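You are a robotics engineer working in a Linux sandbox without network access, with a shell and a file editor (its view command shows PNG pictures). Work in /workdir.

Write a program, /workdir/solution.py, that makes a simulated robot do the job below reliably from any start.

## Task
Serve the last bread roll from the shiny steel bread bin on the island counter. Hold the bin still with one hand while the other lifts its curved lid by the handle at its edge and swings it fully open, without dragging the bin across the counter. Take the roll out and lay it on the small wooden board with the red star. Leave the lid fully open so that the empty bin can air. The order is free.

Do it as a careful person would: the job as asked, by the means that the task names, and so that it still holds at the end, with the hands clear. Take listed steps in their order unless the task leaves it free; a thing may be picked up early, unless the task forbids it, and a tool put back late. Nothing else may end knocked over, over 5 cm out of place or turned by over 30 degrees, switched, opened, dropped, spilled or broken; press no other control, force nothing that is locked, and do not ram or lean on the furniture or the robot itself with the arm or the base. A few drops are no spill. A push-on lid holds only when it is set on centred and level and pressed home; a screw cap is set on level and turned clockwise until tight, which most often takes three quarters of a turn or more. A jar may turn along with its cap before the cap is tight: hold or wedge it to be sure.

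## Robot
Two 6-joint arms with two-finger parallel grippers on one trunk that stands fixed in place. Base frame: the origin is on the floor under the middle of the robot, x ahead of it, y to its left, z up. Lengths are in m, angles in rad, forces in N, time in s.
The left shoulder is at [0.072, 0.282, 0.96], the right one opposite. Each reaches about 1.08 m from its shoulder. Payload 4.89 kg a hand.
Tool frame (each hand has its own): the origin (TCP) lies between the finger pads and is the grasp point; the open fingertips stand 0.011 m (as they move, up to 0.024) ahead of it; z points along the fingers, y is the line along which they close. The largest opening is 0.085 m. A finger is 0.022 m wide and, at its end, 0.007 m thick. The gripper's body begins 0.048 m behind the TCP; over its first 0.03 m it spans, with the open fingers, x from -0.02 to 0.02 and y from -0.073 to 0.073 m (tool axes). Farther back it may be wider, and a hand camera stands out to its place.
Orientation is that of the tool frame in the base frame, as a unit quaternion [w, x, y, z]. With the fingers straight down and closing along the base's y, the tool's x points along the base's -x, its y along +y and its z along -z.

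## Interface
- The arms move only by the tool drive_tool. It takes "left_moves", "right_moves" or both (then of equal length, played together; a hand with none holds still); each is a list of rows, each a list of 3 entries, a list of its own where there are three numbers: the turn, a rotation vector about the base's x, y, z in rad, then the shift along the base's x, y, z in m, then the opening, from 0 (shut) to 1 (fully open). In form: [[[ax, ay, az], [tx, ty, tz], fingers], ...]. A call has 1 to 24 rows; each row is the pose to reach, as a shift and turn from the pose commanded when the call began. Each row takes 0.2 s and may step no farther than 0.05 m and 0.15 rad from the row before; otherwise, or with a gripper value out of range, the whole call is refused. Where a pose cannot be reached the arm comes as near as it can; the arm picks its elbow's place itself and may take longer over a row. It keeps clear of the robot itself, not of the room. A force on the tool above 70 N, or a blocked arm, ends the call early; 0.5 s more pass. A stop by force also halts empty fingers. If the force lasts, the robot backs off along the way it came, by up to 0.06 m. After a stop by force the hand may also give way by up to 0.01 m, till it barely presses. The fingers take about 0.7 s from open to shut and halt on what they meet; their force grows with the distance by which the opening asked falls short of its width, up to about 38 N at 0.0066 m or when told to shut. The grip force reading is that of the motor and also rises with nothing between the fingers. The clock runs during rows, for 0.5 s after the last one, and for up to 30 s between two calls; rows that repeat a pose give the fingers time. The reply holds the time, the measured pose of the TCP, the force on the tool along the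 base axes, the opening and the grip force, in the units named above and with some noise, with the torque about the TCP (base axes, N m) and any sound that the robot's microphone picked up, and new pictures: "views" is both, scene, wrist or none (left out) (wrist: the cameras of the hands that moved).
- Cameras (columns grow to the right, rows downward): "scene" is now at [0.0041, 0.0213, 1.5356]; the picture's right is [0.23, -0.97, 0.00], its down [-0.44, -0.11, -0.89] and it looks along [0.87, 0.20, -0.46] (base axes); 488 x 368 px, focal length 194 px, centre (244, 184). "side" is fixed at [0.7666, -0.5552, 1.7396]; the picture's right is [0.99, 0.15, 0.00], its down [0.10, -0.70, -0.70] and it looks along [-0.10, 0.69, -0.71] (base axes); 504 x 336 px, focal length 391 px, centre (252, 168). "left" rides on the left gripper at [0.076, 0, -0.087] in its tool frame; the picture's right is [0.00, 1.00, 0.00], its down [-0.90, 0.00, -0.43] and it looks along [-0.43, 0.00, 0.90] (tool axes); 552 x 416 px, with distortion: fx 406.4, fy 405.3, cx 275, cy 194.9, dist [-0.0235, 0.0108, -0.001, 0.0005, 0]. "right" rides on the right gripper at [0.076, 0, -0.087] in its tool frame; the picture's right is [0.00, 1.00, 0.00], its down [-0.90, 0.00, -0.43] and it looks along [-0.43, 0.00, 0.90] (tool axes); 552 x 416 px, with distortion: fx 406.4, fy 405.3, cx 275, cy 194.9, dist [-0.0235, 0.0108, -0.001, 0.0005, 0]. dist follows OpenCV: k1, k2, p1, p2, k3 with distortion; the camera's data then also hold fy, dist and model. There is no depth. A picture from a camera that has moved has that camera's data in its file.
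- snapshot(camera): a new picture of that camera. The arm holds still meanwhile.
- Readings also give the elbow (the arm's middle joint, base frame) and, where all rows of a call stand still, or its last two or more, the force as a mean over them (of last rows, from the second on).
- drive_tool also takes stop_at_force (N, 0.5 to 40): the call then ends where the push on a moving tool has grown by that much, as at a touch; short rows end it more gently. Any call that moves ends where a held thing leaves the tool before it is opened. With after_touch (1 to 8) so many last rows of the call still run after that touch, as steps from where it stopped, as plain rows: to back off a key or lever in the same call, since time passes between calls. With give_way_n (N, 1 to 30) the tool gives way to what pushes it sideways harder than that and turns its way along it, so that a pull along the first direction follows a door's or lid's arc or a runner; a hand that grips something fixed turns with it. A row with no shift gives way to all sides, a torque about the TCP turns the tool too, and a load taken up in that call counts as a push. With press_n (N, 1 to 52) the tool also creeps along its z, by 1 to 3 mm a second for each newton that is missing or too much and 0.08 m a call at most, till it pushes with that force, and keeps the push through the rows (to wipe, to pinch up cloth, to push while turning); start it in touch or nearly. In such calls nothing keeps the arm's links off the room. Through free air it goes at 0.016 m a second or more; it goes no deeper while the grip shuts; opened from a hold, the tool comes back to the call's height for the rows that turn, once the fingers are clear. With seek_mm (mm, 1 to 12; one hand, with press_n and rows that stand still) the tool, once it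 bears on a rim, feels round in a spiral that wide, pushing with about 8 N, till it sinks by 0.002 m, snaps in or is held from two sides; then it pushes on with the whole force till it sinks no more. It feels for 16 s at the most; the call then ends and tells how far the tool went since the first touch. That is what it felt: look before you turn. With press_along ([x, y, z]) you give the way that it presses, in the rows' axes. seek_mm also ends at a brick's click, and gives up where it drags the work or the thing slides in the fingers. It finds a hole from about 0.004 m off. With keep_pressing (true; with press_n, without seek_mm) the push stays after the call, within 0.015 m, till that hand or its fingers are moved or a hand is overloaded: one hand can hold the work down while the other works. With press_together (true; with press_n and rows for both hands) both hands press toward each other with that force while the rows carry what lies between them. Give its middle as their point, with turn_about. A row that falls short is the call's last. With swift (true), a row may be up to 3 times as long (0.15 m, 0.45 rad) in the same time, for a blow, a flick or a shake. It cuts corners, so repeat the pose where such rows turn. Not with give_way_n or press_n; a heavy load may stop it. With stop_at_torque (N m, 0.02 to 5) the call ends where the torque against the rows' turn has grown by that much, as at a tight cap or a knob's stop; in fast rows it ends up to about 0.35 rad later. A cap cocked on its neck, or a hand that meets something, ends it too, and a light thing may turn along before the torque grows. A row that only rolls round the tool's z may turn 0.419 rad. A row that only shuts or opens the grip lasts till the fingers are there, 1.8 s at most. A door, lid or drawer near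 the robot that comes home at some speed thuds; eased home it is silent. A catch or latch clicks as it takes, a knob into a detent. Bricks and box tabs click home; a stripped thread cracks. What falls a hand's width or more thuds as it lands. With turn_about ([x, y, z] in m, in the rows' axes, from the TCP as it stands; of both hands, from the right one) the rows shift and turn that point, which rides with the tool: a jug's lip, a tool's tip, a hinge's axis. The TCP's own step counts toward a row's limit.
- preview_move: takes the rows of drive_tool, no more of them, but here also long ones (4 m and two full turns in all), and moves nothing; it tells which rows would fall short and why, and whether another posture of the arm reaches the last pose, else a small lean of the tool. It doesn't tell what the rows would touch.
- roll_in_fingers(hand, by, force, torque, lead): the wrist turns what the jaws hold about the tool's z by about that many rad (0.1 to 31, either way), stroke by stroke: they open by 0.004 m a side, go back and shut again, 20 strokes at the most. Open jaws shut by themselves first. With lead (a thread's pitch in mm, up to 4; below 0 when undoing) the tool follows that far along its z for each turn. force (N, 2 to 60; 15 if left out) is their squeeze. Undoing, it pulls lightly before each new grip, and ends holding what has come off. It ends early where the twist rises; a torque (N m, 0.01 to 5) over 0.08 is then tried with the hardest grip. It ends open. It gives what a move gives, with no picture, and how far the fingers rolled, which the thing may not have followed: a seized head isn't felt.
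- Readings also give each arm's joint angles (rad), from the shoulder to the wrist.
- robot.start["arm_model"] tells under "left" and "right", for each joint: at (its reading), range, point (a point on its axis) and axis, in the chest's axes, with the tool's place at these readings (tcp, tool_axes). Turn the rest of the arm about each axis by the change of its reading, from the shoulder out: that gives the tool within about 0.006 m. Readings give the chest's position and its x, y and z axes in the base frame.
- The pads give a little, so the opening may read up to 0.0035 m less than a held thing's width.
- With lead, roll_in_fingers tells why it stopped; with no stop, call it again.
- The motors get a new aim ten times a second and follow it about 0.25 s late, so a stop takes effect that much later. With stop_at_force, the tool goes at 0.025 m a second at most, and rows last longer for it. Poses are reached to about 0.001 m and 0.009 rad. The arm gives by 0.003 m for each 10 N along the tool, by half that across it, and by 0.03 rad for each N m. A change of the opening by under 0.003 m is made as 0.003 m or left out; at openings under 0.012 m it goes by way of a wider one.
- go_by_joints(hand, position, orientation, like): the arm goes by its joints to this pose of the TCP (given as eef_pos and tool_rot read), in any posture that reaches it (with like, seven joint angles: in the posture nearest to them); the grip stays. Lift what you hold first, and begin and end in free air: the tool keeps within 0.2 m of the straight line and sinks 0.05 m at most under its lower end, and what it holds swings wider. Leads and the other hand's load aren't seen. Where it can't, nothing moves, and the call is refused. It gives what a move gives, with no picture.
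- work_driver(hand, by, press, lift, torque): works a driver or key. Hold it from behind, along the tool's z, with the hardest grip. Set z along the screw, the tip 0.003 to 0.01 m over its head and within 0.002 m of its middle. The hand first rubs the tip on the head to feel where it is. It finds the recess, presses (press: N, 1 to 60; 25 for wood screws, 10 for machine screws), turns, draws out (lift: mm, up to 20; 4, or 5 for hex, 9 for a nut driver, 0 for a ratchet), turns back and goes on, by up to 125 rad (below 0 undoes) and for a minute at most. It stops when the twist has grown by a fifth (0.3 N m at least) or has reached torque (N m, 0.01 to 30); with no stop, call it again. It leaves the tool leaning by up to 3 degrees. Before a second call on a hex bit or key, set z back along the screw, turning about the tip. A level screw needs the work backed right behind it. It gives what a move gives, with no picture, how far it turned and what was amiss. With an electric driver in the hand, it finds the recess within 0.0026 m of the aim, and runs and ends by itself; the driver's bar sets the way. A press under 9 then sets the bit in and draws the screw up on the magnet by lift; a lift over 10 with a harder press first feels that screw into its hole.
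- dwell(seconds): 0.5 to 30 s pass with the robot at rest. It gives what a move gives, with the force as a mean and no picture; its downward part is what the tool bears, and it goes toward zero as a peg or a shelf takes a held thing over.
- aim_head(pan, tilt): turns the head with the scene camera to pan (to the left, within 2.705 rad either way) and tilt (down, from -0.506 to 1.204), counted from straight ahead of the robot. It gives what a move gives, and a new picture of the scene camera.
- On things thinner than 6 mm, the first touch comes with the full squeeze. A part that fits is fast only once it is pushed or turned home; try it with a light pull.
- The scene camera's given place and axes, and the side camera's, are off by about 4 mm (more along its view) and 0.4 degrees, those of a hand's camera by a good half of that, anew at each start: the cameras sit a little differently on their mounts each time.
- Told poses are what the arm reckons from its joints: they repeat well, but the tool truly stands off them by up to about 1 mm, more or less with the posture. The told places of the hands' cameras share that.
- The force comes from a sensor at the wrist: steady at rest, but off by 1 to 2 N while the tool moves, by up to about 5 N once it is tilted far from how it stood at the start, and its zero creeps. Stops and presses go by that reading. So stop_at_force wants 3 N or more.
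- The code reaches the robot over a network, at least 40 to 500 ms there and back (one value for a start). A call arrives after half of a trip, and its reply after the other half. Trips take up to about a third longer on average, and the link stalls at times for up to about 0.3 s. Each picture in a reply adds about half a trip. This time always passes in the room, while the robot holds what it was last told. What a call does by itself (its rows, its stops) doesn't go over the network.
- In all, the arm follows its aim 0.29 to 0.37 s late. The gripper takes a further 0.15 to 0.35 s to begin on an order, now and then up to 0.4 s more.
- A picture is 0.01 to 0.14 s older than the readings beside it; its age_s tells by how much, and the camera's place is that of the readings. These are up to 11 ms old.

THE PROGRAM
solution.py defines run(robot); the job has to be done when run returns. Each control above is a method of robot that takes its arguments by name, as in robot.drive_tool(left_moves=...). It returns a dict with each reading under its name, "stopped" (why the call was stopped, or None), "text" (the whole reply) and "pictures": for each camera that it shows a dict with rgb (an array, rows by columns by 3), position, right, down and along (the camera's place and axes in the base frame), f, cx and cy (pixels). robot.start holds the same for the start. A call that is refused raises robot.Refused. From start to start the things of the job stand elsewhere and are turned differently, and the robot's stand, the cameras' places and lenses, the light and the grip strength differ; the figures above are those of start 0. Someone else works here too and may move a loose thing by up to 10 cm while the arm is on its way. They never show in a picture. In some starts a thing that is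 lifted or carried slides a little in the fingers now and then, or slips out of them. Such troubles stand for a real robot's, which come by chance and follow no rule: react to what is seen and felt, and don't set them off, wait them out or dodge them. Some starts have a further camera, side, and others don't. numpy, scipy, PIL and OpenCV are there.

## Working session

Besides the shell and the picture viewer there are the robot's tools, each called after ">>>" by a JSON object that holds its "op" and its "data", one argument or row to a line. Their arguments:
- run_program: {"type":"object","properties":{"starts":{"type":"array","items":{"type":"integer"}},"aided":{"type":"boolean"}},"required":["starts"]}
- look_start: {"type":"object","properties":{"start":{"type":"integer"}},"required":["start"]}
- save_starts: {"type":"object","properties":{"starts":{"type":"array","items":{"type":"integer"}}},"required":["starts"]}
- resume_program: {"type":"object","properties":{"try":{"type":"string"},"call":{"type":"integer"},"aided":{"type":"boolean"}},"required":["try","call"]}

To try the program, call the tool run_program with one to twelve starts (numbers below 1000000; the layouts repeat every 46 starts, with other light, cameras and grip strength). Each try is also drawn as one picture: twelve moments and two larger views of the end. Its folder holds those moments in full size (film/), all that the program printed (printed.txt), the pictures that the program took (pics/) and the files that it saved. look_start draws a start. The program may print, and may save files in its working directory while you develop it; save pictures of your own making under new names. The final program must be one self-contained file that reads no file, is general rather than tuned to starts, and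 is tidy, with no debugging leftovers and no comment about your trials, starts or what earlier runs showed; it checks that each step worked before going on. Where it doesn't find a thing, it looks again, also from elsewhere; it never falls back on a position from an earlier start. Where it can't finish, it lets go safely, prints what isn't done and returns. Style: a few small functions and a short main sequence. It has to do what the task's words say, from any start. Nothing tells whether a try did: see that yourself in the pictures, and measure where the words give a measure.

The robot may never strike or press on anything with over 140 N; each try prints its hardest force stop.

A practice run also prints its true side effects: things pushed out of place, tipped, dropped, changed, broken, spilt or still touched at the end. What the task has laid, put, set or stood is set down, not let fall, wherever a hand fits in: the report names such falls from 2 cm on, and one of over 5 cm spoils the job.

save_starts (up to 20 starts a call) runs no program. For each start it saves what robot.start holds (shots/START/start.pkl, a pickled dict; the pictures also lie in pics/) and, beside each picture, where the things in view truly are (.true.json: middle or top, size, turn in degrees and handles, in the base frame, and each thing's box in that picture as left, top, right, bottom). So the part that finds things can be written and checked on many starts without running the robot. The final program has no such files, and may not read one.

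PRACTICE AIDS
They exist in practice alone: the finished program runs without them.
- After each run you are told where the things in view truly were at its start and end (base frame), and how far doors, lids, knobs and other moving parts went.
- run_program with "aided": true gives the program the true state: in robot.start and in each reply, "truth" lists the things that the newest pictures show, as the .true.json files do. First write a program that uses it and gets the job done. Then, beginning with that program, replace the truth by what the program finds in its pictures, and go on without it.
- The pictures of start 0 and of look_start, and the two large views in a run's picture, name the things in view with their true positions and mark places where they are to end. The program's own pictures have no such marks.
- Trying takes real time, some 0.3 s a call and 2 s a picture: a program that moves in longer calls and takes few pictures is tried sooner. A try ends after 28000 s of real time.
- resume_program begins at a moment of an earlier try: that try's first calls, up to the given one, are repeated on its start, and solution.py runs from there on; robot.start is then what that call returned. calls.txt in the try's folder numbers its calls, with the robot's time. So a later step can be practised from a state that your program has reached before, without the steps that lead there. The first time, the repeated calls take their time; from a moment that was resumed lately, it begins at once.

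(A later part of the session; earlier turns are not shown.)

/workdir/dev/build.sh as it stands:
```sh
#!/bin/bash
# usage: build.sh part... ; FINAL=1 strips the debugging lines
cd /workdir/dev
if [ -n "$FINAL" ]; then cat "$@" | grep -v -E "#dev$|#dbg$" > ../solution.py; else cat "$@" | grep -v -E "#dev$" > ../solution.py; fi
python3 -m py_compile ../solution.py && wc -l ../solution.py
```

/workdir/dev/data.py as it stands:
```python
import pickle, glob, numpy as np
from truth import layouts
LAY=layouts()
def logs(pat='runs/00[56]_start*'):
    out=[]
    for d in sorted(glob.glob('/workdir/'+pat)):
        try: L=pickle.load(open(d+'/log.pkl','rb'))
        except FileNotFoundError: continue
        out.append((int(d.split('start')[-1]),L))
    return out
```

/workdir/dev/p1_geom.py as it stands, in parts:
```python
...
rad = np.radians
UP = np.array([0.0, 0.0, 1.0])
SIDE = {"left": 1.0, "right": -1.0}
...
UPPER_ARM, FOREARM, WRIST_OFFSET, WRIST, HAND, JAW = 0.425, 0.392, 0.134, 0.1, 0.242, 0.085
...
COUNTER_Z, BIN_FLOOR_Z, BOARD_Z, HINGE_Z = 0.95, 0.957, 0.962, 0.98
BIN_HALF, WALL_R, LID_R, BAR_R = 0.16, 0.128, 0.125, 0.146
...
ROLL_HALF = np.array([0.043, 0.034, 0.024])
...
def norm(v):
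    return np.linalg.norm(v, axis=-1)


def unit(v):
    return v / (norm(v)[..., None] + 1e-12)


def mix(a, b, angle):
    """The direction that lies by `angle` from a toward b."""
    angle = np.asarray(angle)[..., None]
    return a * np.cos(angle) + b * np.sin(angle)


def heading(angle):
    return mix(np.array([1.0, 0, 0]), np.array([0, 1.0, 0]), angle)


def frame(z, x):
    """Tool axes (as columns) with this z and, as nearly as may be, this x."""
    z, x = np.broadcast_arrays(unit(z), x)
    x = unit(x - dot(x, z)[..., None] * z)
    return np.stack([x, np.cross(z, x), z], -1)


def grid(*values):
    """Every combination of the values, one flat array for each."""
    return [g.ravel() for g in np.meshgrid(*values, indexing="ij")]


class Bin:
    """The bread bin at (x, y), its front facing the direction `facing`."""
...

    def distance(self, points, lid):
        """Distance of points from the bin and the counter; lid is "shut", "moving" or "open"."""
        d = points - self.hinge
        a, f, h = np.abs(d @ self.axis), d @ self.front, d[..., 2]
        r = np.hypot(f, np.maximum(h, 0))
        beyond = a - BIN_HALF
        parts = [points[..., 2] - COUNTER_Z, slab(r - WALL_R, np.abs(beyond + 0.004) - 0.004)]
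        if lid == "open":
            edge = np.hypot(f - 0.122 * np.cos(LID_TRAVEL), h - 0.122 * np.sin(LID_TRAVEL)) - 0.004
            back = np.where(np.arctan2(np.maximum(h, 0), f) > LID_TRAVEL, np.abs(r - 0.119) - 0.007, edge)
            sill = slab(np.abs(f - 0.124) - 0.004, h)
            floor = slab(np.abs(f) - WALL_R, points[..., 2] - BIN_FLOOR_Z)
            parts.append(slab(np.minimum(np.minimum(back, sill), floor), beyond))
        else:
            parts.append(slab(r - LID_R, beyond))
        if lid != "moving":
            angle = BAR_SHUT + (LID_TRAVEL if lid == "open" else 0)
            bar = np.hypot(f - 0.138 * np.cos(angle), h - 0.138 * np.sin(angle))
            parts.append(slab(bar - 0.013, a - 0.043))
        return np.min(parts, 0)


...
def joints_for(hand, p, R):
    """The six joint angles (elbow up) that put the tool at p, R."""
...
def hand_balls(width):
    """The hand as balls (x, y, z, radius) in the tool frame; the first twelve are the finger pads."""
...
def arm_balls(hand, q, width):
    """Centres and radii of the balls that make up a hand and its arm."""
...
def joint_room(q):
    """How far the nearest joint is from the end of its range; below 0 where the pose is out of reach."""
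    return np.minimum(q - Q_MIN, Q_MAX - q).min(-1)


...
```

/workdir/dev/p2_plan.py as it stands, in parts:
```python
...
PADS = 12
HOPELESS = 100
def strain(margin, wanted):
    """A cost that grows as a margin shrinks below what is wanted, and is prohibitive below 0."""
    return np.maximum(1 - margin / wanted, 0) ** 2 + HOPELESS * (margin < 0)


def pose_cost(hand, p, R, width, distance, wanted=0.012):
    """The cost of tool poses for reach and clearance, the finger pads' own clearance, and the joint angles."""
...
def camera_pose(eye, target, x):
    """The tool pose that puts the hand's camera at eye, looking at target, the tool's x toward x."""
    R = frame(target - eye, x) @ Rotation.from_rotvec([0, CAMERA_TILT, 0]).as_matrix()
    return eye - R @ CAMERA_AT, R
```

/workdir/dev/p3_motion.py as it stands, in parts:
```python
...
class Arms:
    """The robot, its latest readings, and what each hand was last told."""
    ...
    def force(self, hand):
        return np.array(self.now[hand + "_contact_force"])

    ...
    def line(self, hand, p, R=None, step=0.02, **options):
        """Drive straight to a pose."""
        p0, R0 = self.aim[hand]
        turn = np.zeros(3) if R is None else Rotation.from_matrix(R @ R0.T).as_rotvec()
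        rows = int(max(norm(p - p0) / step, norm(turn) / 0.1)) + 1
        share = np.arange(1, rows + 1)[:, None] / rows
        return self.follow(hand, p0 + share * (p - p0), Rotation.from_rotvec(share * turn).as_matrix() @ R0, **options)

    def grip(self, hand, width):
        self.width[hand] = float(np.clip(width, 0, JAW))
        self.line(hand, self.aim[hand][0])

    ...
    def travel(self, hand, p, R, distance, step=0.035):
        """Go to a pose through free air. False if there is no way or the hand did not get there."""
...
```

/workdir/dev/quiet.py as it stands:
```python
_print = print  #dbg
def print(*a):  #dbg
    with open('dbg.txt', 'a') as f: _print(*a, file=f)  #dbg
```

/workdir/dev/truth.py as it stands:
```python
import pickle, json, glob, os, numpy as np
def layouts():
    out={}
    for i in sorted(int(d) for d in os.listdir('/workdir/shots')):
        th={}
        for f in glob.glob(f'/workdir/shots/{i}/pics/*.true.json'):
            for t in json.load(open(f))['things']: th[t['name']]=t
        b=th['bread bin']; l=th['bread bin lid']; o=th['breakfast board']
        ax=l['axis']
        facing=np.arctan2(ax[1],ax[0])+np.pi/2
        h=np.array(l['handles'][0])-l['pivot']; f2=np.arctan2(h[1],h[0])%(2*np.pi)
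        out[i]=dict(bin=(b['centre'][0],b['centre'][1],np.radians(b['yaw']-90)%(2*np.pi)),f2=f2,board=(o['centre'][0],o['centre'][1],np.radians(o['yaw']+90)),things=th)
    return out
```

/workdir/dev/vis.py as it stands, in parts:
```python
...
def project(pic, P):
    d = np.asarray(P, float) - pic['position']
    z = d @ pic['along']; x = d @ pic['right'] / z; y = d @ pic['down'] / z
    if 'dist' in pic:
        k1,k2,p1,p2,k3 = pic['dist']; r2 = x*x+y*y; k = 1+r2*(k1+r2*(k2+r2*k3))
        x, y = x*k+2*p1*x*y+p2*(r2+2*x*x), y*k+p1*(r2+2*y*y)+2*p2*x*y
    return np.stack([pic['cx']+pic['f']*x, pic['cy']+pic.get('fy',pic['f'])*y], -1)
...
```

View /workdir/dev/v.png

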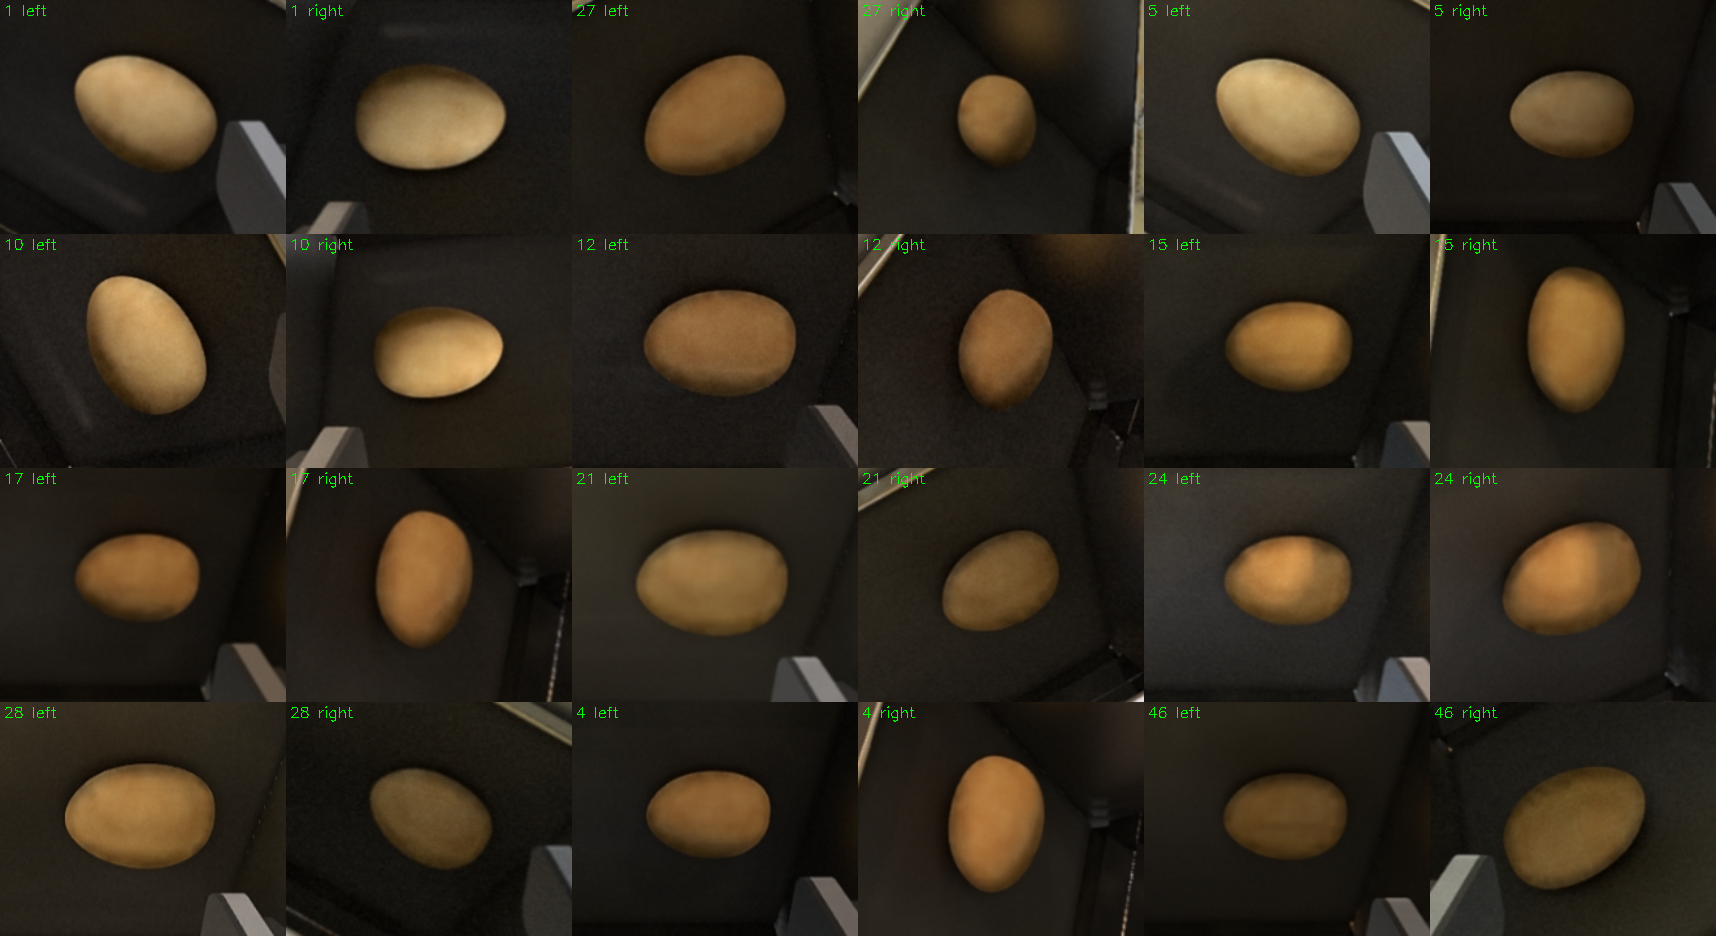

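```bash
cd /workdir/dev; cat > m4.py <<'E'
from data import *; from vis import *; from p1_geom import *
from scipy.optimize import least_squares
obs=[]
for n,L in logs():
    B=Bin(*LAY[n%46]['bin'])
    for e in L:
        if e['tag']=='roll':
            t=[x for x in e['truth'] if x['name']=='bread roll']
            if not t: continue
            c=np.array(t[0]['centre']); u,v=project(e['pic'],c)
            im=cv2.GaussianBlur(e['pic']['rgb'].astype(np.float32),(0,0),1)
            w=im[...,0]-im[...,2]; m=(w>0.33*w[int(v),int(u)]).astype(np.uint8)
            k,lab=cv2.connectedComponents(m); m=(lab==lab[int(v),int(u)]).astype(np.uint8)
            if m.sum()>12000: continue
            cs=max(cv2.findContours(m,cv2.RETR_EXTERNAL,cv2.CHAIN_APPROX_NONE)[0],key=len)[::4,0]
            M=np.array([B.axis,B.front,UP])
            obs.append(((e['pic']['position']-c)@M.T,ray(e['pic'],cs)@M.T))
def res(x):
    out=[]; R=Rotation.from_rotvec([0,0,x[6]]).as_matrix()
    for o,d in obs:
        o=(o-x[3:6])@R/x[:3]; d=unit(d@R/x[:3]); out.append((norm(np.cross(o,d))-1)*0.03)
    return np.concatenate(out)
r=least_squares(res,[0.043,0.034,0.024,0,0,0,0],loss='soft_l1',f_scale=0.002); print(len(obs),r.x.round(4),r.fun.std())
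E
python3 m4.py
```

```text
30 [0.0426 0.0324 0.0257 0.0012 0.0045 0.0023 0.0239] 0.001866505219337951
```

```bash
cd /workdir/dev; sed -i 's/^ROLL_HALF = .*/ROLL_HALF = np.array([0.043, 0.032, 0.024])/' p1_geom.py; cat > m5.py <<'E'
from p2_plan import *
from truth import layouts
import time
def roll_dist(P, c, M):
    d = (P - c) @ M / ROLL_HALF; k = norm(d); return k * (k - 1) / norm(d / ROLL_HALF)
def study(B, c, yaw, board):
    M = frame(UP, heading(yaw))
    g, e, t, cam, back = grid(rad(np.arange(-50, 51, 10)), rad(np.arange(-28, 29, 7)), rad(np.arange(-70, 71, 10)), [1, -1], [0, 0.007])
    y = mix(mix(M[:, 1], M[:, 0], g), UP, e)
    sq = frame(y, -UP); z = mix(sq[..., 0], sq[..., 1], t)
    R = frame(z, cam[:, None] * np.cross(y, z)); p = c - back[:, None] * z
    half = norm(y @ M * ROLL_HALF)
    dist = lambda P: B.distance(P, 'open')
    for hand in SIDE:
        cost, pads, q = pose_cost(hand, p, R, JAW, dist)
        cost = cost + strain(pads - 0.001, 0.004) + strain(JAW / 2 - half - 0.003, 0.006) + 0.3 * g ** 2 + e ** 2 + 20 * back
        K = np.argsort(cost)[:400]; K = K[cost[K] < 50]
        if not len(K): continue
        # exits
        a1, a2 = grid(rad([-70, -45, -20, 0, 20, 45, 70]), rad([0, 20, 40, 60]))
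        d1 = mix(-R[K, None, :, 2], R[K, None, :, 0], a1)
        s = np.array([0.5, 1])[:, None]
        w1 = 0.04 * d1[:, :, None] * s; w2 = w1[:, :, -1:] + 0.05 * mix(B.front, UP, a2)[:, None] * s
        w3 = w2[:, :, -1:] + 0.07 * mix(B.front, UP, rad(60)) * s
        W = np.concatenate([w1, w2, w3], 2)
        RR = np.broadcast_to(R[K, None, None], W.shape + (3,))
        c2, pads2, q2 = pose_cost(hand, p[K, None, None] + W, RR, JAW, dist)
        hb = hand_balls(JAW)[:32]
        C = (p[K, None, None] + W)[..., None, :] + hb[:, :3] @ np.swapaxes(RR, -1, -2)
        rg = (roll_dist(C, c, M) - hb[:, 3])[:, :, 1:].min((-1, -2))
        carried = dist(c + W)[:, :, 2:].min(-1) - 0.032
        c2 = (c2 + strain(pads2 - 0.001, 0.004)).max(-1) + strain(rg - 0.002, 0.005) + strain(carried + 0.002, 0.012) + 100 * (d1[..., 2] < 0.1)
        ex = c2.argmin(-1); c2 = c2.min(-1)
        # placing
        yawp, sh = grid(rad(np.arange(0, 360, 15)), [-0.03, 0, 0.03])
        Rz = Rotation.from_rotvec(yawp[:, None] * UP).as_matrix()
        spot = np.array([board[0], board[1], BOARD_Z + 0.024]) + sh[:, None] * heading(board[2])
        pp = spot + np.einsum('nij,kj->kni', Rz, p[K] - c); PR = Rz[None] @ R[K, None]
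        c3, pads3, q3 = pose_cost(hand, pp, PR, JAW, dist)
        c3 = c3 + strain(pads3, 0.01) + strain(joint_room(joints_for(hand, pp + 0.05 * UP, PR)), 0.05) + 100 * sh ** 2
        pl = c3.argmin(-1); c3 = c3.min(-1)
        for name, tot in (('pick', cost[K] + c2), ('both', cost[K] + c2 + c3)):
            k = tot.argmin(); i = K[k]
            if tot[k] < 50: print('   ', hand, name, '%.2f = %.2f+%.2f+%.2f' % (tot[k], cost[i], c2[k], c3[k]), 'g,e,t', np.degrees([g[i], e[i], t[i]]).round(), cam[i], back[i], 'exit', np.degrees([a1[ex[k]], a2[ex[k]]]).round(), 'place', round(np.degrees(yawp[pl[k]])), sh[pl[k]], 'room %.2f' % joint_room(q3[k, pl[k]]))
for i, L in layouts().items():
    if i not in (0,1,4,5,6,10,12,14,15,17,21,25,26,27,28,29,31): continue
    B = Bin(*L['bin']); print(i, np.round(L['bin'][:2], 3), round(np.degrees(L['bin'][2])), np.round(L['board'], 2))
    study(B, B.hinge + 0.022 * B.front - 0.071 * B.axis + 0.001 * UP, L['bin'][2] + np.pi / 2, L['board'])
E
time python3 m5.py
```

```text
0 [0.91 0.2 ] 180 [ 0.89 -0.08  3.3 ]
    left pick 0.45 = 0.35+0.10+0.02 g,e,t [30.  7. 60.] 1 0.0 exit [20. 40.] place 315 0.0 room 0.40
    left both 0.47 = 0.35+0.10+0.02 g,e,t [30.  7. 60.] 1 0.0 exit [20. 40.] place 315 0.0 room 0.40
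1 [0.858 0.253] 258 [ 0.73 -0.13  0.17]
    left pick 1.62 = 1.12+0.50+0.00 g,e,t [50. 14. 30.] -1 0.007 exit [0. 0.] place 150 0.0 room 0.47
    left both 1.62 = 1.12+0.50+0.00 g,e,t [50. 14. 30.] -1 0.007 exit [0. 0.] place 150 0.0 room 0.47
4 [0.812 0.205] 123 [ 0.68 -0.18 -0.14]
    left pick 0.48 = 0.19+0.30+0.00 g,e,t [30.  7. 40.] -1 0.0 exit [20. 20.] place 0 0.0 room 0.78
    left both 0.48 = 0.19+0.30+0.00 g,e,t [30.  7. 40.] -1 0.0 exit [20. 20.] place 0 0.0 room 0.78
5 [0.823 0.164] 241 [ 0.91 -0.17  0.33]
    left pick 0.98 = 0.98+0.00+336.88 g,e,t [50.  7. 30.] -1 0.0 exit [45. 40.] place 285 -0.03 room -0.22
    left both 1.21 = 1.12+0.08+0.01 g,e,t [50. 14. 50.] 1 0.007 exit [45.  0.] place 255 0.0 room 0.32
    right pick 0.63 = 0.59+0.04+0.00 g,e,t [30. 14. 50.] 1 0.007 exit [ 0. 20.] place 195 0.0 room 0.37
    right both 0.63 = 0.59+0.04+0.00 g,e,t [30. 14. 50.] 1 0.007 exit [ 0. 20.] place 195 0.0 room 0.37
6 [0.96 0.15] 180 [ 0.85 -0.09  0.03]
    left pick 0.48 = 0.19+0.30+0.00 g,e,t [30.  7. 40.] -1 0.0 exit [20. 20.] place 315 0.0 room 0.62
    left both 0.48 = 0.19+0.30+0.00 g,e,t [30.  7. 40.] -1 0.0 exit [20. 20.] place 315 0.0 room 0.62
10 [0.901 0.169] 256 [ 0.8  -0.16  3.07]
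12 [0.827 0.204] 104 [ 0.78 -0.05  2.98]
    left pick 0.68 = 0.68+0.00+0.00 g,e,t [40.  7. 30.] -1 0.0 exit [45. 40.] place 60 0.0 room 0.78
    left both 0.68 = 0.68+0.00+0.00 g,e,t [40.  7. 30.] -1 0.0 exit [45. 40.] place 60 0.0 room 0.78
14 [0.796 0.241] 127 [ 0.88 -0.14  3.23]
    left pick 0.48 = 0.19+0.30+0.09 g,e,t [30.  7. 40.] -1 0.0 exit [20. 20.] place 0 0.03 room 0.43
    left both 0.57 = 0.19+0.30+0.09 g,e,t [30.  7. 40.] -1 0.0 exit [20. 20.] place 0 0.03 room 0.43
15 [0.825 0.3  ] 148 [ 0.82 -0.01  3.58]
    left pick 0.48 = 0.19+0.30+0.00 g,e,t [30.  7. 40.] -1 0.0 exit [20. 20.] place 0 0.0 room 0.72
    left both 0.48 = 0.19+0.30+0.00 g,e,t [30.  7. 40.] -1 0.0 exit [20. 20.] place 0 0.0 room 0.72
17 [0.824 0.176] 120 [ 0.91 -0.18  3.44]
    left pick 0.48 = 0.19+0.30+116.70 g,e,t [30.  7. 40.] -1 0.0 exit [20. 20.] place 345 0.03 room 0.19
21 [0.842 0.204] 210 [ 0.89 -0.15  3.23]
    left pick 0.48 = 0.19+0.30+0.00 g,e,t [30.  7. 40.] -1 0.0 exit [20. 20.] place 225 0.0 room 0.37
    left both 0.48 = 0.19+0.30+0.00 g,e,t [30.  7. 40.] -1 0.0 exit [20. 20.] place 225 0.0 room 0.37
    right pick 0.30 = 0.30+0.00+0.00 g,e,t [30.  7. 60.] 1 0.0 exit [20.  0.] place 330 0.0 room 0.43
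    right both 0.30 = 0.30+0.00+0.00 g,e,t [30.  7. 60.] 1 0.0 exit [20.  0.] place 330 0.0 room 0.43
25 [0.86  0.173] 113 [ 0.92 -0.13  4.66]
    left pick 0.48 = 0.19+0.30+117.11 g,e,t [30.  7. 40.] -1 0.0 exit [20. 20.] place 15 -0.03 room 0.19
26 [0.833 0.221] 102 [ 0.92 -0.06  1.1 ]
    left pick 0.68 = 0.68+0.00+101.30 g,e,t [40.  7. 30.] -1 0.0 exit [45. 40.] place 30 -0.03 room 0.27
    left both 1.19 = 0.38+0.43+0.39 g,e,t [30. 14. 40.] -1 0.007 exit [20. 20.] place 45 -0.03 room 0.31
27 [0.938 0.196] 102 [ 0.87 -0.1   4.12]
    left pick 0.68 = 0.68+0.00+0.00 g,e,t [40.  7. 30.] -1 0.0 exit [45. 40.] place 30 0.0 room 0.40
    left both 0.68 = 0.68+0.00+0.00 g,e,t [40.  7. 30.] -1 0.0 exit [45. 40.] place 30 0.0 room 0.40
28 [0.832 0.23 ] 229 [ 0.95 -0.1  -0.26]
    left pick 0.48 = 0.19+0.30+0.09 g,e,t [30.  7. 40.] -1 0.0 exit [20. 20.] place 225 -0.03 room 0.44
    left both 0.57 = 0.19+0.30+0.09 g,e,t [30.  7. 40.] -1 0.0 exit [20. 20.] place 225 -0.03 room 0.44
    right pick 0.57 = 0.44+0.13+0.00 g,e,t [30.  7. 60.] 1 0.0 exit [20. 40.] place 315 0.0 room 0.42
    right both 0.57 = 0.44+0.13+0.00 g,e,t [30.  7. 60.] 1 0.0 exit [20. 40.] place 315 0.0 room 0.42
29 [0.853 0.22 ] 127 [ 0.95 -0.09  1.41]
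    left pick 0.48 = 0.19+0.30+123.80 g,e,t [30.  7. 40.] -1 0.0 exit [20. 20.] place 315 0.03 room 0.31
31 [0.909 0.149] 111 [ 0.85 -0.12  3.21]
    left pick 0.48 = 0.19+0.30+0.00 g,e,t [30.  7. 40.] -1 0.0 exit [20. 20.] place 15 0.0 room 0.60
    left both 0.48 = 0.19+0.30+0.00 g,e,t [30.  7. 40.] -1 0.0 exit [20. 20.] place 15 0.0 room 0.60
real	0m4.917s
user	0m4.260s
sys	0m0.697s
```

```bash
cd /workdir/dev; cat > m6.py <<'E'
from p2_plan import *
from truth import layouts
LAY=layouts()
def cem(f, lo, hi, n=3000, it=10, seed=0):
    rng=np.random.default_rng(seed); lo=np.array(lo,float); hi=np.array(hi,float)
    X=rng.uniform(lo,hi,(4*n,len(lo))); c=f(*X.T)
    for k in range(it):
        E=np.argsort(c)[:30]; Y=np.clip(X[rng.choice(E,n)]+rng.normal(size=(n,len(lo)))*(hi-lo)*0.12*0.7**k,lo,hi)
        X=np.r_[X[E],Y]; c=np.r_[c[E],f(*Y.T)]
    return X[c.argmin()],c.min()
def margins(hand,p,R,B,w=JAW):
    q=joints_for(hand,p,R); C,r=arm_balls(hand,q,w); g=B.distance(C,'open')-r
    return joint_room(q), g[...,PADS:].min(-1), g[...,:PADS].min(-1)
for i in (1,10,13,5):
  L=LAY[i]; B=Bin(*L['bin']); c=B.hinge+0.022*B.front-0.071*B.axis+0.001*UP; M=frame(UP,B.axis)
  for hand in SIDE:
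   for gm in (40,50,60):
    def pose(g,e,t,back,cam):
        g,e,t=rad([g,e,t]); y=mix(mix(M[:,1],M[:,0],g),UP,e); sq=frame(y,-UP); z=mix(sq[...,0],sq[...,1],t)
        return c-back[...,None]*z, frame(z,np.sign(cam)[...,None]*np.cross(y,z))
    def f(*x):
        room,g,pads=margins(hand,*pose(*x),B); return -np.minimum(np.minimum(room*0.1,g),pads*3)
    x,v=cem(f,[-gm,-30,-70,0,-1],[gm,30,70,0.006,1],n=1000)
    if v<0: print(i,hand,gm,x.round(3),np.round(margins(hand,*pose(*x),B),4))
for i in (17,25,29,26,14):
  L=LAY[i]; B=Bin(*L['bin']); b=L['board']
  for tm in (0,1):
    def pose(az,t,e,u,v,cam):
        az,t,e=rad([az,t,e]); z=mix(-UP,heading(az),t); y=mix(heading(az+np.pi/2),np.cross(z,heading(az+np.pi/2)),e)
        return np.array([b[0],b[1],0.986])+u[...,None]*heading(b[2])+v[...,None]*heading(b[2]+np.pi/2), frame(z,np.sign(cam)[...,None]*np.cross(y,z))
    def f(*x):
        room,g,pads=margins('left',*pose(*x),B); return -np.minimum(np.minimum(room*0.1,g),pads*3)
    x,v=cem(f,[-100,0,-15,-0.03-0.015*tm,-0.02*tm,-1],[60,85,15,0.03+0.015*tm,0.02*tm,1],n=1000)
    print(i,'place',x.round(3),np.round(margins('left',*pose(*x),B),4))
E
time python3 m6.py
```

```text
1 left 40 [ 3.9639e+01  9.2370e+00  3.3630e+01  4.0000e-03 -1.1000e-01] [0.3796 0.0173 0.0065]
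1 left 50 [ 5.0000e+01  5.7390e+00  3.3104e+01  6.0000e-03 -1.9000e-02] [0.4846 0.0189 0.0109]
1 left 60 [ 5.9145e+01  5.1600e+00  3.2178e+01  6.0000e-03 -3.3300e-01] [0.6257 0.0214 0.0114]
1 right 40 [-3.6564e+01  1.8190e+01 -3.3664e+01  6.0000e-03 -2.3300e-01] [0.1279 0.0039 0.0013]
1 right 50 [ 5.0000e+01  1.9367e+01  2.4136e+01  6.0000e-03 -6.1700e-01] [0.0389 0.0058 0.0013]
1 right 60 [6.0000e+01 1.0233e+01 5.2707e+01 6.0000e-03 4.4700e-01] [0.1905 0.0174 0.0058]
10 left 40 [ 4.0000e+01  1.3477e+01  2.5793e+01  4.0000e-03 -5.2400e-01] [0.0951 0.0093 0.0034]
10 left 50 [ 4.9987e+01  9.6100e+00  2.7805e+01  2.0000e-03 -5.6600e-01] [0.1486 0.0146 0.005 ]
10 left 60 [ 5.8109e+01  9.7330e+00  3.2086e+01  5.0000e-03 -6.5500e-01] [0.2039 0.0198 0.0068]
10 right 40 [-3.6336e+01  1.8157e+01 -3.3549e+01  6.0000e-03 -9.5300e-01] [0.0715 0.0038 0.0013]
10 right 50 [ 5.0000e+01  1.6287e+01  2.8274e+01  6.0000e-03 -4.7600e-01] [0.0954 0.0098 0.0032]
10 right 60 [6.0000e+01 6.2650e+00 5.6292e+01 6.0000e-03 1.0000e+00] [0.2007 0.0196 0.0087]
13 left 40 [ 4.0000e+01  9.1820e+00  3.3558e+01  4.0000e-03 -8.4900e-01] [0.3063 0.0173 0.0066]
13 left 50 [ 5.0000e+01  6.1590e+00  3.2857e+01  5.0000e-03 -1.7000e-02] [0.4335 0.0188 0.01  ]
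13 left 60 [ 5.8995e+01  5.2820e+00  3.2126e+01  6.0000e-03 -8.3800e-01] [0.5641 0.0214 0.0113]
13 right 40 [ 4.0000e+01  1.4595e+01  3.3483e+01  6.0000e-03 -7.9500e-01] [0.1198 0.012  0.004 ]
13 right 50 [ 5.000e+01  9.212e+00  3.258e+01  4.000e-03 -9.320e-01] [0.1778 0.0177 0.0063]
13 right 60 [ 5.8992e+01  5.3450e+00  3.2116e+01  6.0000e-03 -8.9300e-01] [0.2409 0.0214 0.0112]
5 left 40 [ 4.0000e+01  9.0140e+00  3.3656e+01  4.0000e-03 -3.7500e-01] [0.5883 0.0173 0.0069]
5 left 50 [ 5.0000e+01  5.8960e+00  3.2984e+01  6.0000e-03 -6.0200e-01] [0.6877 0.0189 0.0105]
5 left 60 [ 5.8713e+01  5.2960e+00  3.2149e+01  6.0000e-03 -7.3100e-01] [0.6772 0.0213 0.0113]
5 right 40 [ 4.0000e+01  8.6490e+00  3.3916e+01  5.0000e-03 -2.0700e-01] [0.4946 0.0173 0.0077]
5 right 50 [ 5.0000e+01  6.4460e+00  3.2646e+01  5.0000e-03 -7.9100e-01] [0.5723 0.0188 0.0094]
5 right 60 [ 5.9157e+01  5.1170e+00  3.2141e+01  6.0000e-03 -7.8400e-01] [0.6419 0.0213 0.0114]
17 place [ 1.011e+00  6.120e+01  3.444e+00  3.000e-02  0.000e+00 -9.940e-01] [ 0.1275 -0.0053  0.0201]
17 place [ 6.0140e+00  6.0555e+01 -5.0370e+00  4.5000e-02 -2.0000e-02 -9.9300e-01] [0.3149 0.0108 0.019 ]
25 place [-2.9928e+01  3.0011e+01 -5.8640e+00 -3.0000e-02  0.0000e+00  6.2900e-01] [ 0.0164 -0.0142  0.0202]
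25 place [-2.2762e+01  2.4318e+01 -7.8440e+00 -4.5000e-02 -2.0000e-02  3.1100e-01] [0.0504 0.0048 0.0203]
29 place [ 3.5960e+00  6.3804e+01 -8.3790e+00 -3.0000e-02  0.0000e+00 -3.3200e-01] [ 0.1179 -0.0136  0.0167]
29 place [ 2.4720e+00  6.1148e+01 -4.6360e+00 -4.5000e-02  2.0000e-02 -3.2800e-01] [0.2364 0.0041 0.0193]
26 place [ 1.9523e+01  4.4314e+01 -1.1554e+01 -3.0000e-02  0.0000e+00  9.6000e-01] [0.1504 0.015  0.0158]
26 place [ 2.1478e+01  4.4956e+01  1.0282e+01 -4.5000e-02  2.0000e-02 -2.8300e-01] [0.2959 0.0293 0.0165]
14 place [ 8.4410e+00  4.9157e+01  5.9400e-01  3.0000e-02  0.0000e+00 -7.4500e-01] [0.384  0.0343 0.0218]
14 place [ 1.3626e+01  4.0068e+01 -5.7000e-02  4.5000e-02 -1.8000e-02 -9.9500e-01] [0.4018 0.0401 0.0222]
real	0m5.067s
user	0m4.661s
sys	0m0.411s
```

```bash
cd /workdir/dev; cat >> p2_plan.py <<'E'


Flat = namedtuple("Flat", "centre yaw")
Carry = namedtuple("Carry", "cost hand path R drop")


def roll_distance(points, roll):
    d = (points - roll.centre) @ frame(UP, heading(roll.yaw)) / ROLL_HALF
    return norm(d) * (norm(d) - 1) / (norm(d / ROLL_HALF) + 1e-9)


def grasps(hand, roll, distance):
    """The most promising tool poses for taking the roll across its width, and their costs."""
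    askew, bank, tilt, camera, back = grid(rad(np.arange(-50, 51, 5)), rad([-12, -6, 0, 6, 12]),
                                           rad(np.arange(-70, 71, 7)), [1, -1], [0.001, 0.005])
    y = mix(heading(roll.yaw + np.pi / 2 - askew), UP, bank)
    down = frame(y, -UP)
    z = mix(down[..., 0], down[..., 1], tilt)
    p, R = roll.centre - back[:, None] * z, frame(z, camera[:, None] * np.cross(y, z))
    play = JAW / 2 - norm(y @ frame(UP, heading(roll.yaw)) * ROLL_HALF)
    cost, pads, _ = pose_cost(hand, p, R, JAW, distance)
    cost += strain(pads - 0.001, 0.006) + strain(play - 0.002, 0.008) + 0.4 * askew ** 2 + bank ** 2 + 20 * back
    best = np.argsort(cost)[:300]
    return p[best], R[best], cost[best]


def ways_out(hand, p, R, roll, bin_, distance):
    """For each grasp, the best three legs to leave with the roll (and, backwards, to come), and their cost."""
    swerve, climb = grid(rad([-45, -20, 0, 20, 45, 70]), rad([0, 20, 40, 60]))
    first = mix(-R[:, None, :, 2], R[:, None, :, 0], swerve)
    if bin_.holds(roll.centre):
        later = mix(bin_.front, UP, climb), mix(bin_.front, UP, rad(60))
    else:
        later = first, first
    legs = np.stack(np.broadcast_arrays(0.04 * first, 0.05 * later[0], 0.06 * later[1]), -2)
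    shifts = np.cumsum(np.repeat(legs / 2, 2, -2), -2)
    ps, Rs = p[:, None, None] + shifts, R[:, None, None]
    cost, pads, _ = pose_cost(hand, ps, np.broadcast_to(Rs, ps.shape + (3,)), JAW, distance)
    fingers = hand_balls(JAW)[:32]
    graze = roll_distance(ps[..., None, :] + fingers[:, :3] @ np.swapaxes(Rs, -1, -2), roll) - fingers[:, 3]
    cost = ((cost + strain(pads - 0.001, 0.006)).max(-1) + strain(graze[:, :, 1:].min((-1, -2)) - 0.001, 0.006)
            + strain(distance(roll.centre + shifts[:, :, 2:]).min(-1) - 0.03, 0.014)
            + strain(first[..., 2] - 0.1, 0.4) + 0.05 * swerve ** 2)
    best = np.arange(len(p)), cost.argmin(-1)
    return ps[best][:, 1::2], cost[best]


def plan_drop(hand, offset, R, spots, distance):
    """For grasps (offset of the TCP from the roll, R): the best tool pose to lay the roll on one of the spots."""
    turn, k = grid(rad(np.arange(0, 360, 10)), np.arange(len(spots.centre)))
    about = Rotation.from_rotvec(turn[:, None] * UP).as_matrix()
    ps, Rs = spots.centre[k] + (about @ offset[:, None, :, None])[..., 0], about @ R[:, None]
    cost = spots.cost[k] + strain(joint_room(joints_for(hand, above(ps, Rs), Rs)), 0.1)
    near = cost < HOPELESS
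    fit, pads, _ = pose_cost(hand, ps[near], Rs[near], JAW, distance, 0.025)
    cost[near] += fit + strain(pads, 0.008)
    best = np.arange(len(offset)), cost.argmin(-1)
    return ps[best], Rs[best], cost[best]


def above(p, R):
    """Where the hand waits before it lays the roll down, and withdraws to."""
    return p + 0.03 * UP - 0.03 * R[..., 2]


Spots = namedtuple("Spots", "centre cost")


def board_spots(board):
    shift = np.array([0, -0.02, 0.02, -0.038, 0.038])
    return Spots(board.centre + shift[:, None] * heading(board.yaw) + ROLL_HALF[2] * UP, 250 * shift ** 2)


def plan_carry(roll, spots, bin_, distance, hands=SIDE):
    """The best hand, grasp and way out to bring the roll to one of the spots."""
    plans = []
    for hand in hands:
        p, R, cost = grasps(hand, roll, distance)
        way, way_cost = ways_out(hand, p, R, roll, bin_, distance)
        drop_p, drop_R, drop_cost = plan_drop(hand, p - roll.centre, R, spots, distance)
        k = (cost + way_cost + drop_cost).argmin()
        print('   carry', hand, np.round([cost[k], way_cost[k], drop_cost[k]], 2), 'z', R[k, :, 2].round(2), 'x', R[k, :, 0].round(2))  #dbg
        plans.append(Carry((cost + way_cost + drop_cost)[k], hand, np.vstack([p[k], way[k]]), R[k], (drop_p[k], drop_R[k])))
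    return min(plans, key=lambda plan: plan.cost)
E
python3 - <<'E'
import re
s=open('p1_geom.py').read()
s=s.replace('''    def distance(self, points, lid):''','''    def holds(self, point):
        d = point - self.hinge
        return abs(d @ self.axis) < BIN_HALF and abs(d @ self.front) < WALL_R

    def distance(self, points, lid):''')
open('p1_geom.py','w').write(s)
E
cat > m7.py <<'E'
from p2_plan import *
from truth import layouts
import time, p2_plan
p2_plan.print=lambda *a: None
for i, L in layouts().items():
    B = Bin(*L['bin']); b=L['board']; t=time.time()
    roll=Flat(B.hinge + 0.022 * B.front - 0.071 * B.axis + 0.001 * UP, L['bin'][2] + np.pi / 2)
    P=plan_carry(roll, board_spots(Flat(np.array([b[0],b[1],BOARD_Z]),b[2])), B, lambda P: B.distance(P,'open'))
    print(i, round(np.degrees(L['bin'][2])), P.hand, '%.2f'%P.cost, end=' | ')
print(time.time()-t)
E
python3 m7.py
cat > collect2.py <<'E'
import pickle
def thing(r, name):
    return next((x for x in r['truth'] if x['name'] == name), None)
def run(robot):
    A = Arms(robot); log = []
    def snap(cam, tag):
        r = robot.snapshot(camera=cam)
        log.append(dict(tag=tag, cam=cam, pic=r['pictures'][cam], truth=r['truth'], now={k: v for k, v in A.now.items() if k not in ('pictures', 'truth')}, width=dict(A.width)))
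        pickle.dump(log, open('log.pkl', 'wb')); return r
    def find(name):
        for cam in ('left', 'right', 'scene', 'side'):
            t = thing(robot.snapshot(camera=cam), name)
            if t: return t
    b = find('bread bin'); B = Bin(b['centre'][0], b['centre'][1], rad(b['yaw'] - 90))
    o = find('breakfast board'); board = Flat(np.array([*o['centre'][:2], BOARD_Z]), rad(o['yaw'] + 90))
    roll = Flat(B.hinge + 0.022 * B.front - 0.071 * B.axis + 0.001 * UP, B.pose[2] + np.pi / 2)
    D = lambda P: B.distance(P, 'open')
    P = plan_carry(roll, board_spots(board), B, D); h = P.hand
    if P.cost > 50: return
    A.travel(h, P.path[3], P.R, D); snap(h, 'pregrasp')
    A.line(h, P.path[2], P.R); A.line(h, P.path[1]); snap(h, 'near')
    print('IN', A.line(h, P.path[0], step=0.004, stop_at_force=5), A.force(h)); snap(h, 'at')
    for w in np.arange(0.078, 0.05, -0.0031):
        A.grip(h, w); r = robot.dwell(seconds=0.5)
        print('W %.4f' % w, r[h + '_gripper_width'], r[h + '_finger_force'], r[h + '_contact_force'])
        if r[h + '_finger_force'] > 4: break
    snap(h, 'gripped')
    for k in (1, 2, 3):
        print('OUT', A.line(h, P.path[k]), A.now[h + '_gripper_width'], A.now[h + '_finger_force'], A.force(h))
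    r = snap(h, 'carry'); print(thing(r, 'bread roll'))
    print('TRAVEL', A.travel(h, above(*P.drop), P.drop[1], D, step=0.025), A.now[h + '_gripper_width'], A.now[h + '_finger_force'])
    r = snap(h, 'above'); print(thing(r, 'bread roll'), thing(r, 'breakfast board'))
    A.line(h, P.drop[0] + 0.012 * UP, P.drop[1])
    print('DOWN', A.line(h, P.drop[0] - 0.012 * UP, step=0.001, stop_at_force=3), A.pose(h)[0] - P.drop[0], A.force(h))
    A.grip(h, JAW); snap(h, 'laid'); A.line(h, above(*P.drop)); snap(h, 'laid2')
    for hh in SIDE:
        A.travel(hh, *camera_pose(np.array([0.55, 0.27 * SIDE[hh], 1.42]), np.array([0.9, 0.0, 1.0]), [-1, 0, 0]), D)
    snap('left', 'end'); r = snap('right', 'end'); print(thing(r, 'bread roll'))
E
./build.sh p1_geom.py quiet.py p2_plan.py p3_motion.py collect2.py; tail -2 ../runs/006_start46/calls.txt ../runs/006_start10/calls.txt
```

```text
0 180 left 0.38 | 1 258 left 1.79 | 2 180 left 0.64 | 3 171 left 0.38 | 4 123 left 0.38 | 5 241 right 0.66 | 6 180 left 0.38 | 7 180 left 0.38 | 8 161 left 0.38 | 9 161 left 0.38 | 10 256 left 103.99 | 11 188 left 0.38 | 12 104 left 0.84 | 13 259 right 1.16 | 14 127 left 0.50 | 15 148 left 0.38 | 16 180 right 0.38 | 17 120 left 101.78 | 18 108 left 0.84 | 19 123 left 0.38 | 20 160 left 0.38 | 21 210 left 0.38 | 22 157 left 0.61 | 23 180 left 0.38 | 24 157 left 0.38 | 25 113 left 101.91 | 26 102 left 1.63 | 27 102 left 0.84 | 28 229 left 0.56 | 29 127 left 101.96 | 30 209 right 0.37 | 31 111 left 0.52 | 32 168 left 0.48 | 33 174 left 0.38 | 2.1037168502807617
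477 ../solution.pytail: option used in invalid context -- 2
```

>>> {"op": "resume_program", "data": {
  "try": "006_start46",
  "call": 34,
  "aided": true
}}

```text
start 46: the program ran to its end; ended at 147 s after 47 calls; force stops 0; side effects: none; picture: runs/007_start46/film.png
truly, at the start (base frame, m): bread bin middle [0.91, 0.2, 1.029], turned -90.0 degrees; bread bin lid middle [0.835, 0.2, 1.06], turned to -0.0 degrees (shut 0.0, open 82.0); breakfast board middle [0.894, -0.078, 0.956], turned 99.0 degrees
truly, at the end (base frame, m): bread bin middle [0.91, 0.2, 1.029], turned -90.0 degrees; bread bin lid middle [0.979, 0.2, 1.065], turned to 82.0 degrees (shut 0.0, open 82.0); bread roll middle [0.897, -0.079, 0.983]; breakfast board middle [0.894, -0.078, 0.956], turned 99.0 degrees; apple middle [0.793, -0.33, 0.988], turned 90.0 degrees; fruit bowl middle [0.84, -0.33, 0.993], turned 90.0 degrees; apple middle [0.863, -0.289, 0.988], turned 140.0 degrees
truly, parts that move: bread bin lid turns from 0 (shut) to 82 (open) degrees: -0 at the start, -0 to 82 on the way, 82 at the end; tin cupboard top drawer slides from 0 (shut) to 225 (open) mm: 0 at the start, 0 to 0 on the way, 0 at the end
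```

```bash
cd /workdir; cut -c1-260 runs/007_start46/dbg.txt; cat > dev/showlog.py <<'E'
import sys,pickle,cv2,numpy as np
L=pickle.load(open(sys.argv[1]+'/log.pkl','rb')); cols=int(sys.argv[2]); sc=float(sys.argv[3])
if len(sys.argv)>4: L=[L[int(k)] for k in sys.argv[4].split(',')]
ims=[]
for e in L:
    im=cv2.resize(e['pic']['rgb'][...,::-1],(int(552*sc),int(416*sc)),interpolation=cv2.INTER_AREA); cv2.putText(im,e['tag']+' '+e['cam'],(3,15),0,0.5,(0,255,0),1); ims.append(im)
while len(ims)%cols: ims.append(0*ims[0])
cv2.imwrite('/workdir/dev/v.png',np.vstack([np.hstack(ims[k:k+cols]) for k in range(0,len(ims),cols)]))
E
python3 dev/showlog.py runs/007_start46 4 0.8 0,1,2,3,5,6,7,9
```

```text
   carry left [0.27 0.12 0.  ] z [ 0.35  0.57 -0.74] x [-0.25 -0.7  -0.67]
   carry right [107.12   0.41   0.  ] z [ 0.62  0.56 -0.55] x [0.23 0.54 0.81]
   route left lack 0.000 gaps 0.151 0.040 min 0.040 bend 0.00
   travel left [-0.0006 -0.0006  0.0004] rows 17
IN True [-0.8 -1.7  0.3]
W 0.0780 0.0784 0.7 [-0.8, -1.5, 2.6]
W 0.0749 0.076 1.8 [-2.3, -1.4, 2.9]
W 0.0718 0.0728 1.7 [-2.7, -1.3, 4.5]
W 0.0687 0.0696 2.0 [-2.5, -3.0, 4.9]
W 0.0656 0.0668 2.9 [-3.5, -2.0, 6.0]
W 0.0625 0.0632 3.0 [-4.2, -2.5, 6.1]
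W 0.0594 0.0608 3.5 [-3.8, -2.6, 6.6]
W 0.0563 0.0576 4.0 [-4.7, -2.5, 8.1]
W 0.0532 0.0552 4.2 [-5.0, -2.5, 8.8]
OUT True 0.054 1.1 [-0.6 -0.6 -0.7]
OUT True 0.054 1.1 [-0.3 -1.2 -0.9]
OUT True 0.054 1.2 [-0.1 -1.4 -0.6]
{'name': 'bread roll', 'centre': [0.796, 0.244, 1.062], 'corners': [[0.769, 0.217, 1.062], [0.801, 0.202, 1.066], [0.83, 0.263, 1.059], [0.789, 0.284, 1.06]], 'top_z': 1.087}
   route left lack 0.000 gaps 0.050 0.034 min 0.034 bend 1.27
   travel left [0.0002 0.0005 0.0015] rows 54
TRAVEL True 0.054 0.8
{'name': 'bread roll', 'centre': [0.878, -0.074, 1.033], 'corners': [[0.841, -0.093, 1.036], [0.908, -0.099, 1.03], [0.913, -0.053, 1.031], [0.843, -0.057, 1.032]], 'top_z': 1.058} {'name': 'breakfast board', 'centre': [0.894, -0.078, 0.956], 'size': [0.11, 0.
   STOP left stopped in row 15 (left hand): the force on the tool changed by as much as was asked; the commanded pose now lies on the row's line, as far along as t
DOWN False [-0.00034019 -0.0001357   0.00076093] [ 1.1 -1.   1.2]
   route left lack 0.000 gaps 0.031 0.149 min 0.031 bend 0.87
   travel left [ 0.0002 -0.0005  0.001 ] rows 25
   route right lack 0.000 gaps 0.151 0.149 min 0.149 bend 0.00
   travel right [-0.0003  0.0009  0.0002] rows 4
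{'name': 'bread roll', 'centre': [0.897, -0.079, 0.983], 'corners': [[0.863, -0.062, 0.982], [0.861, -0.099, 0.982], [0.931, -0.099, 0.982], [0.926, -0.05, 0.98]], 'top_z': 1.007}
```

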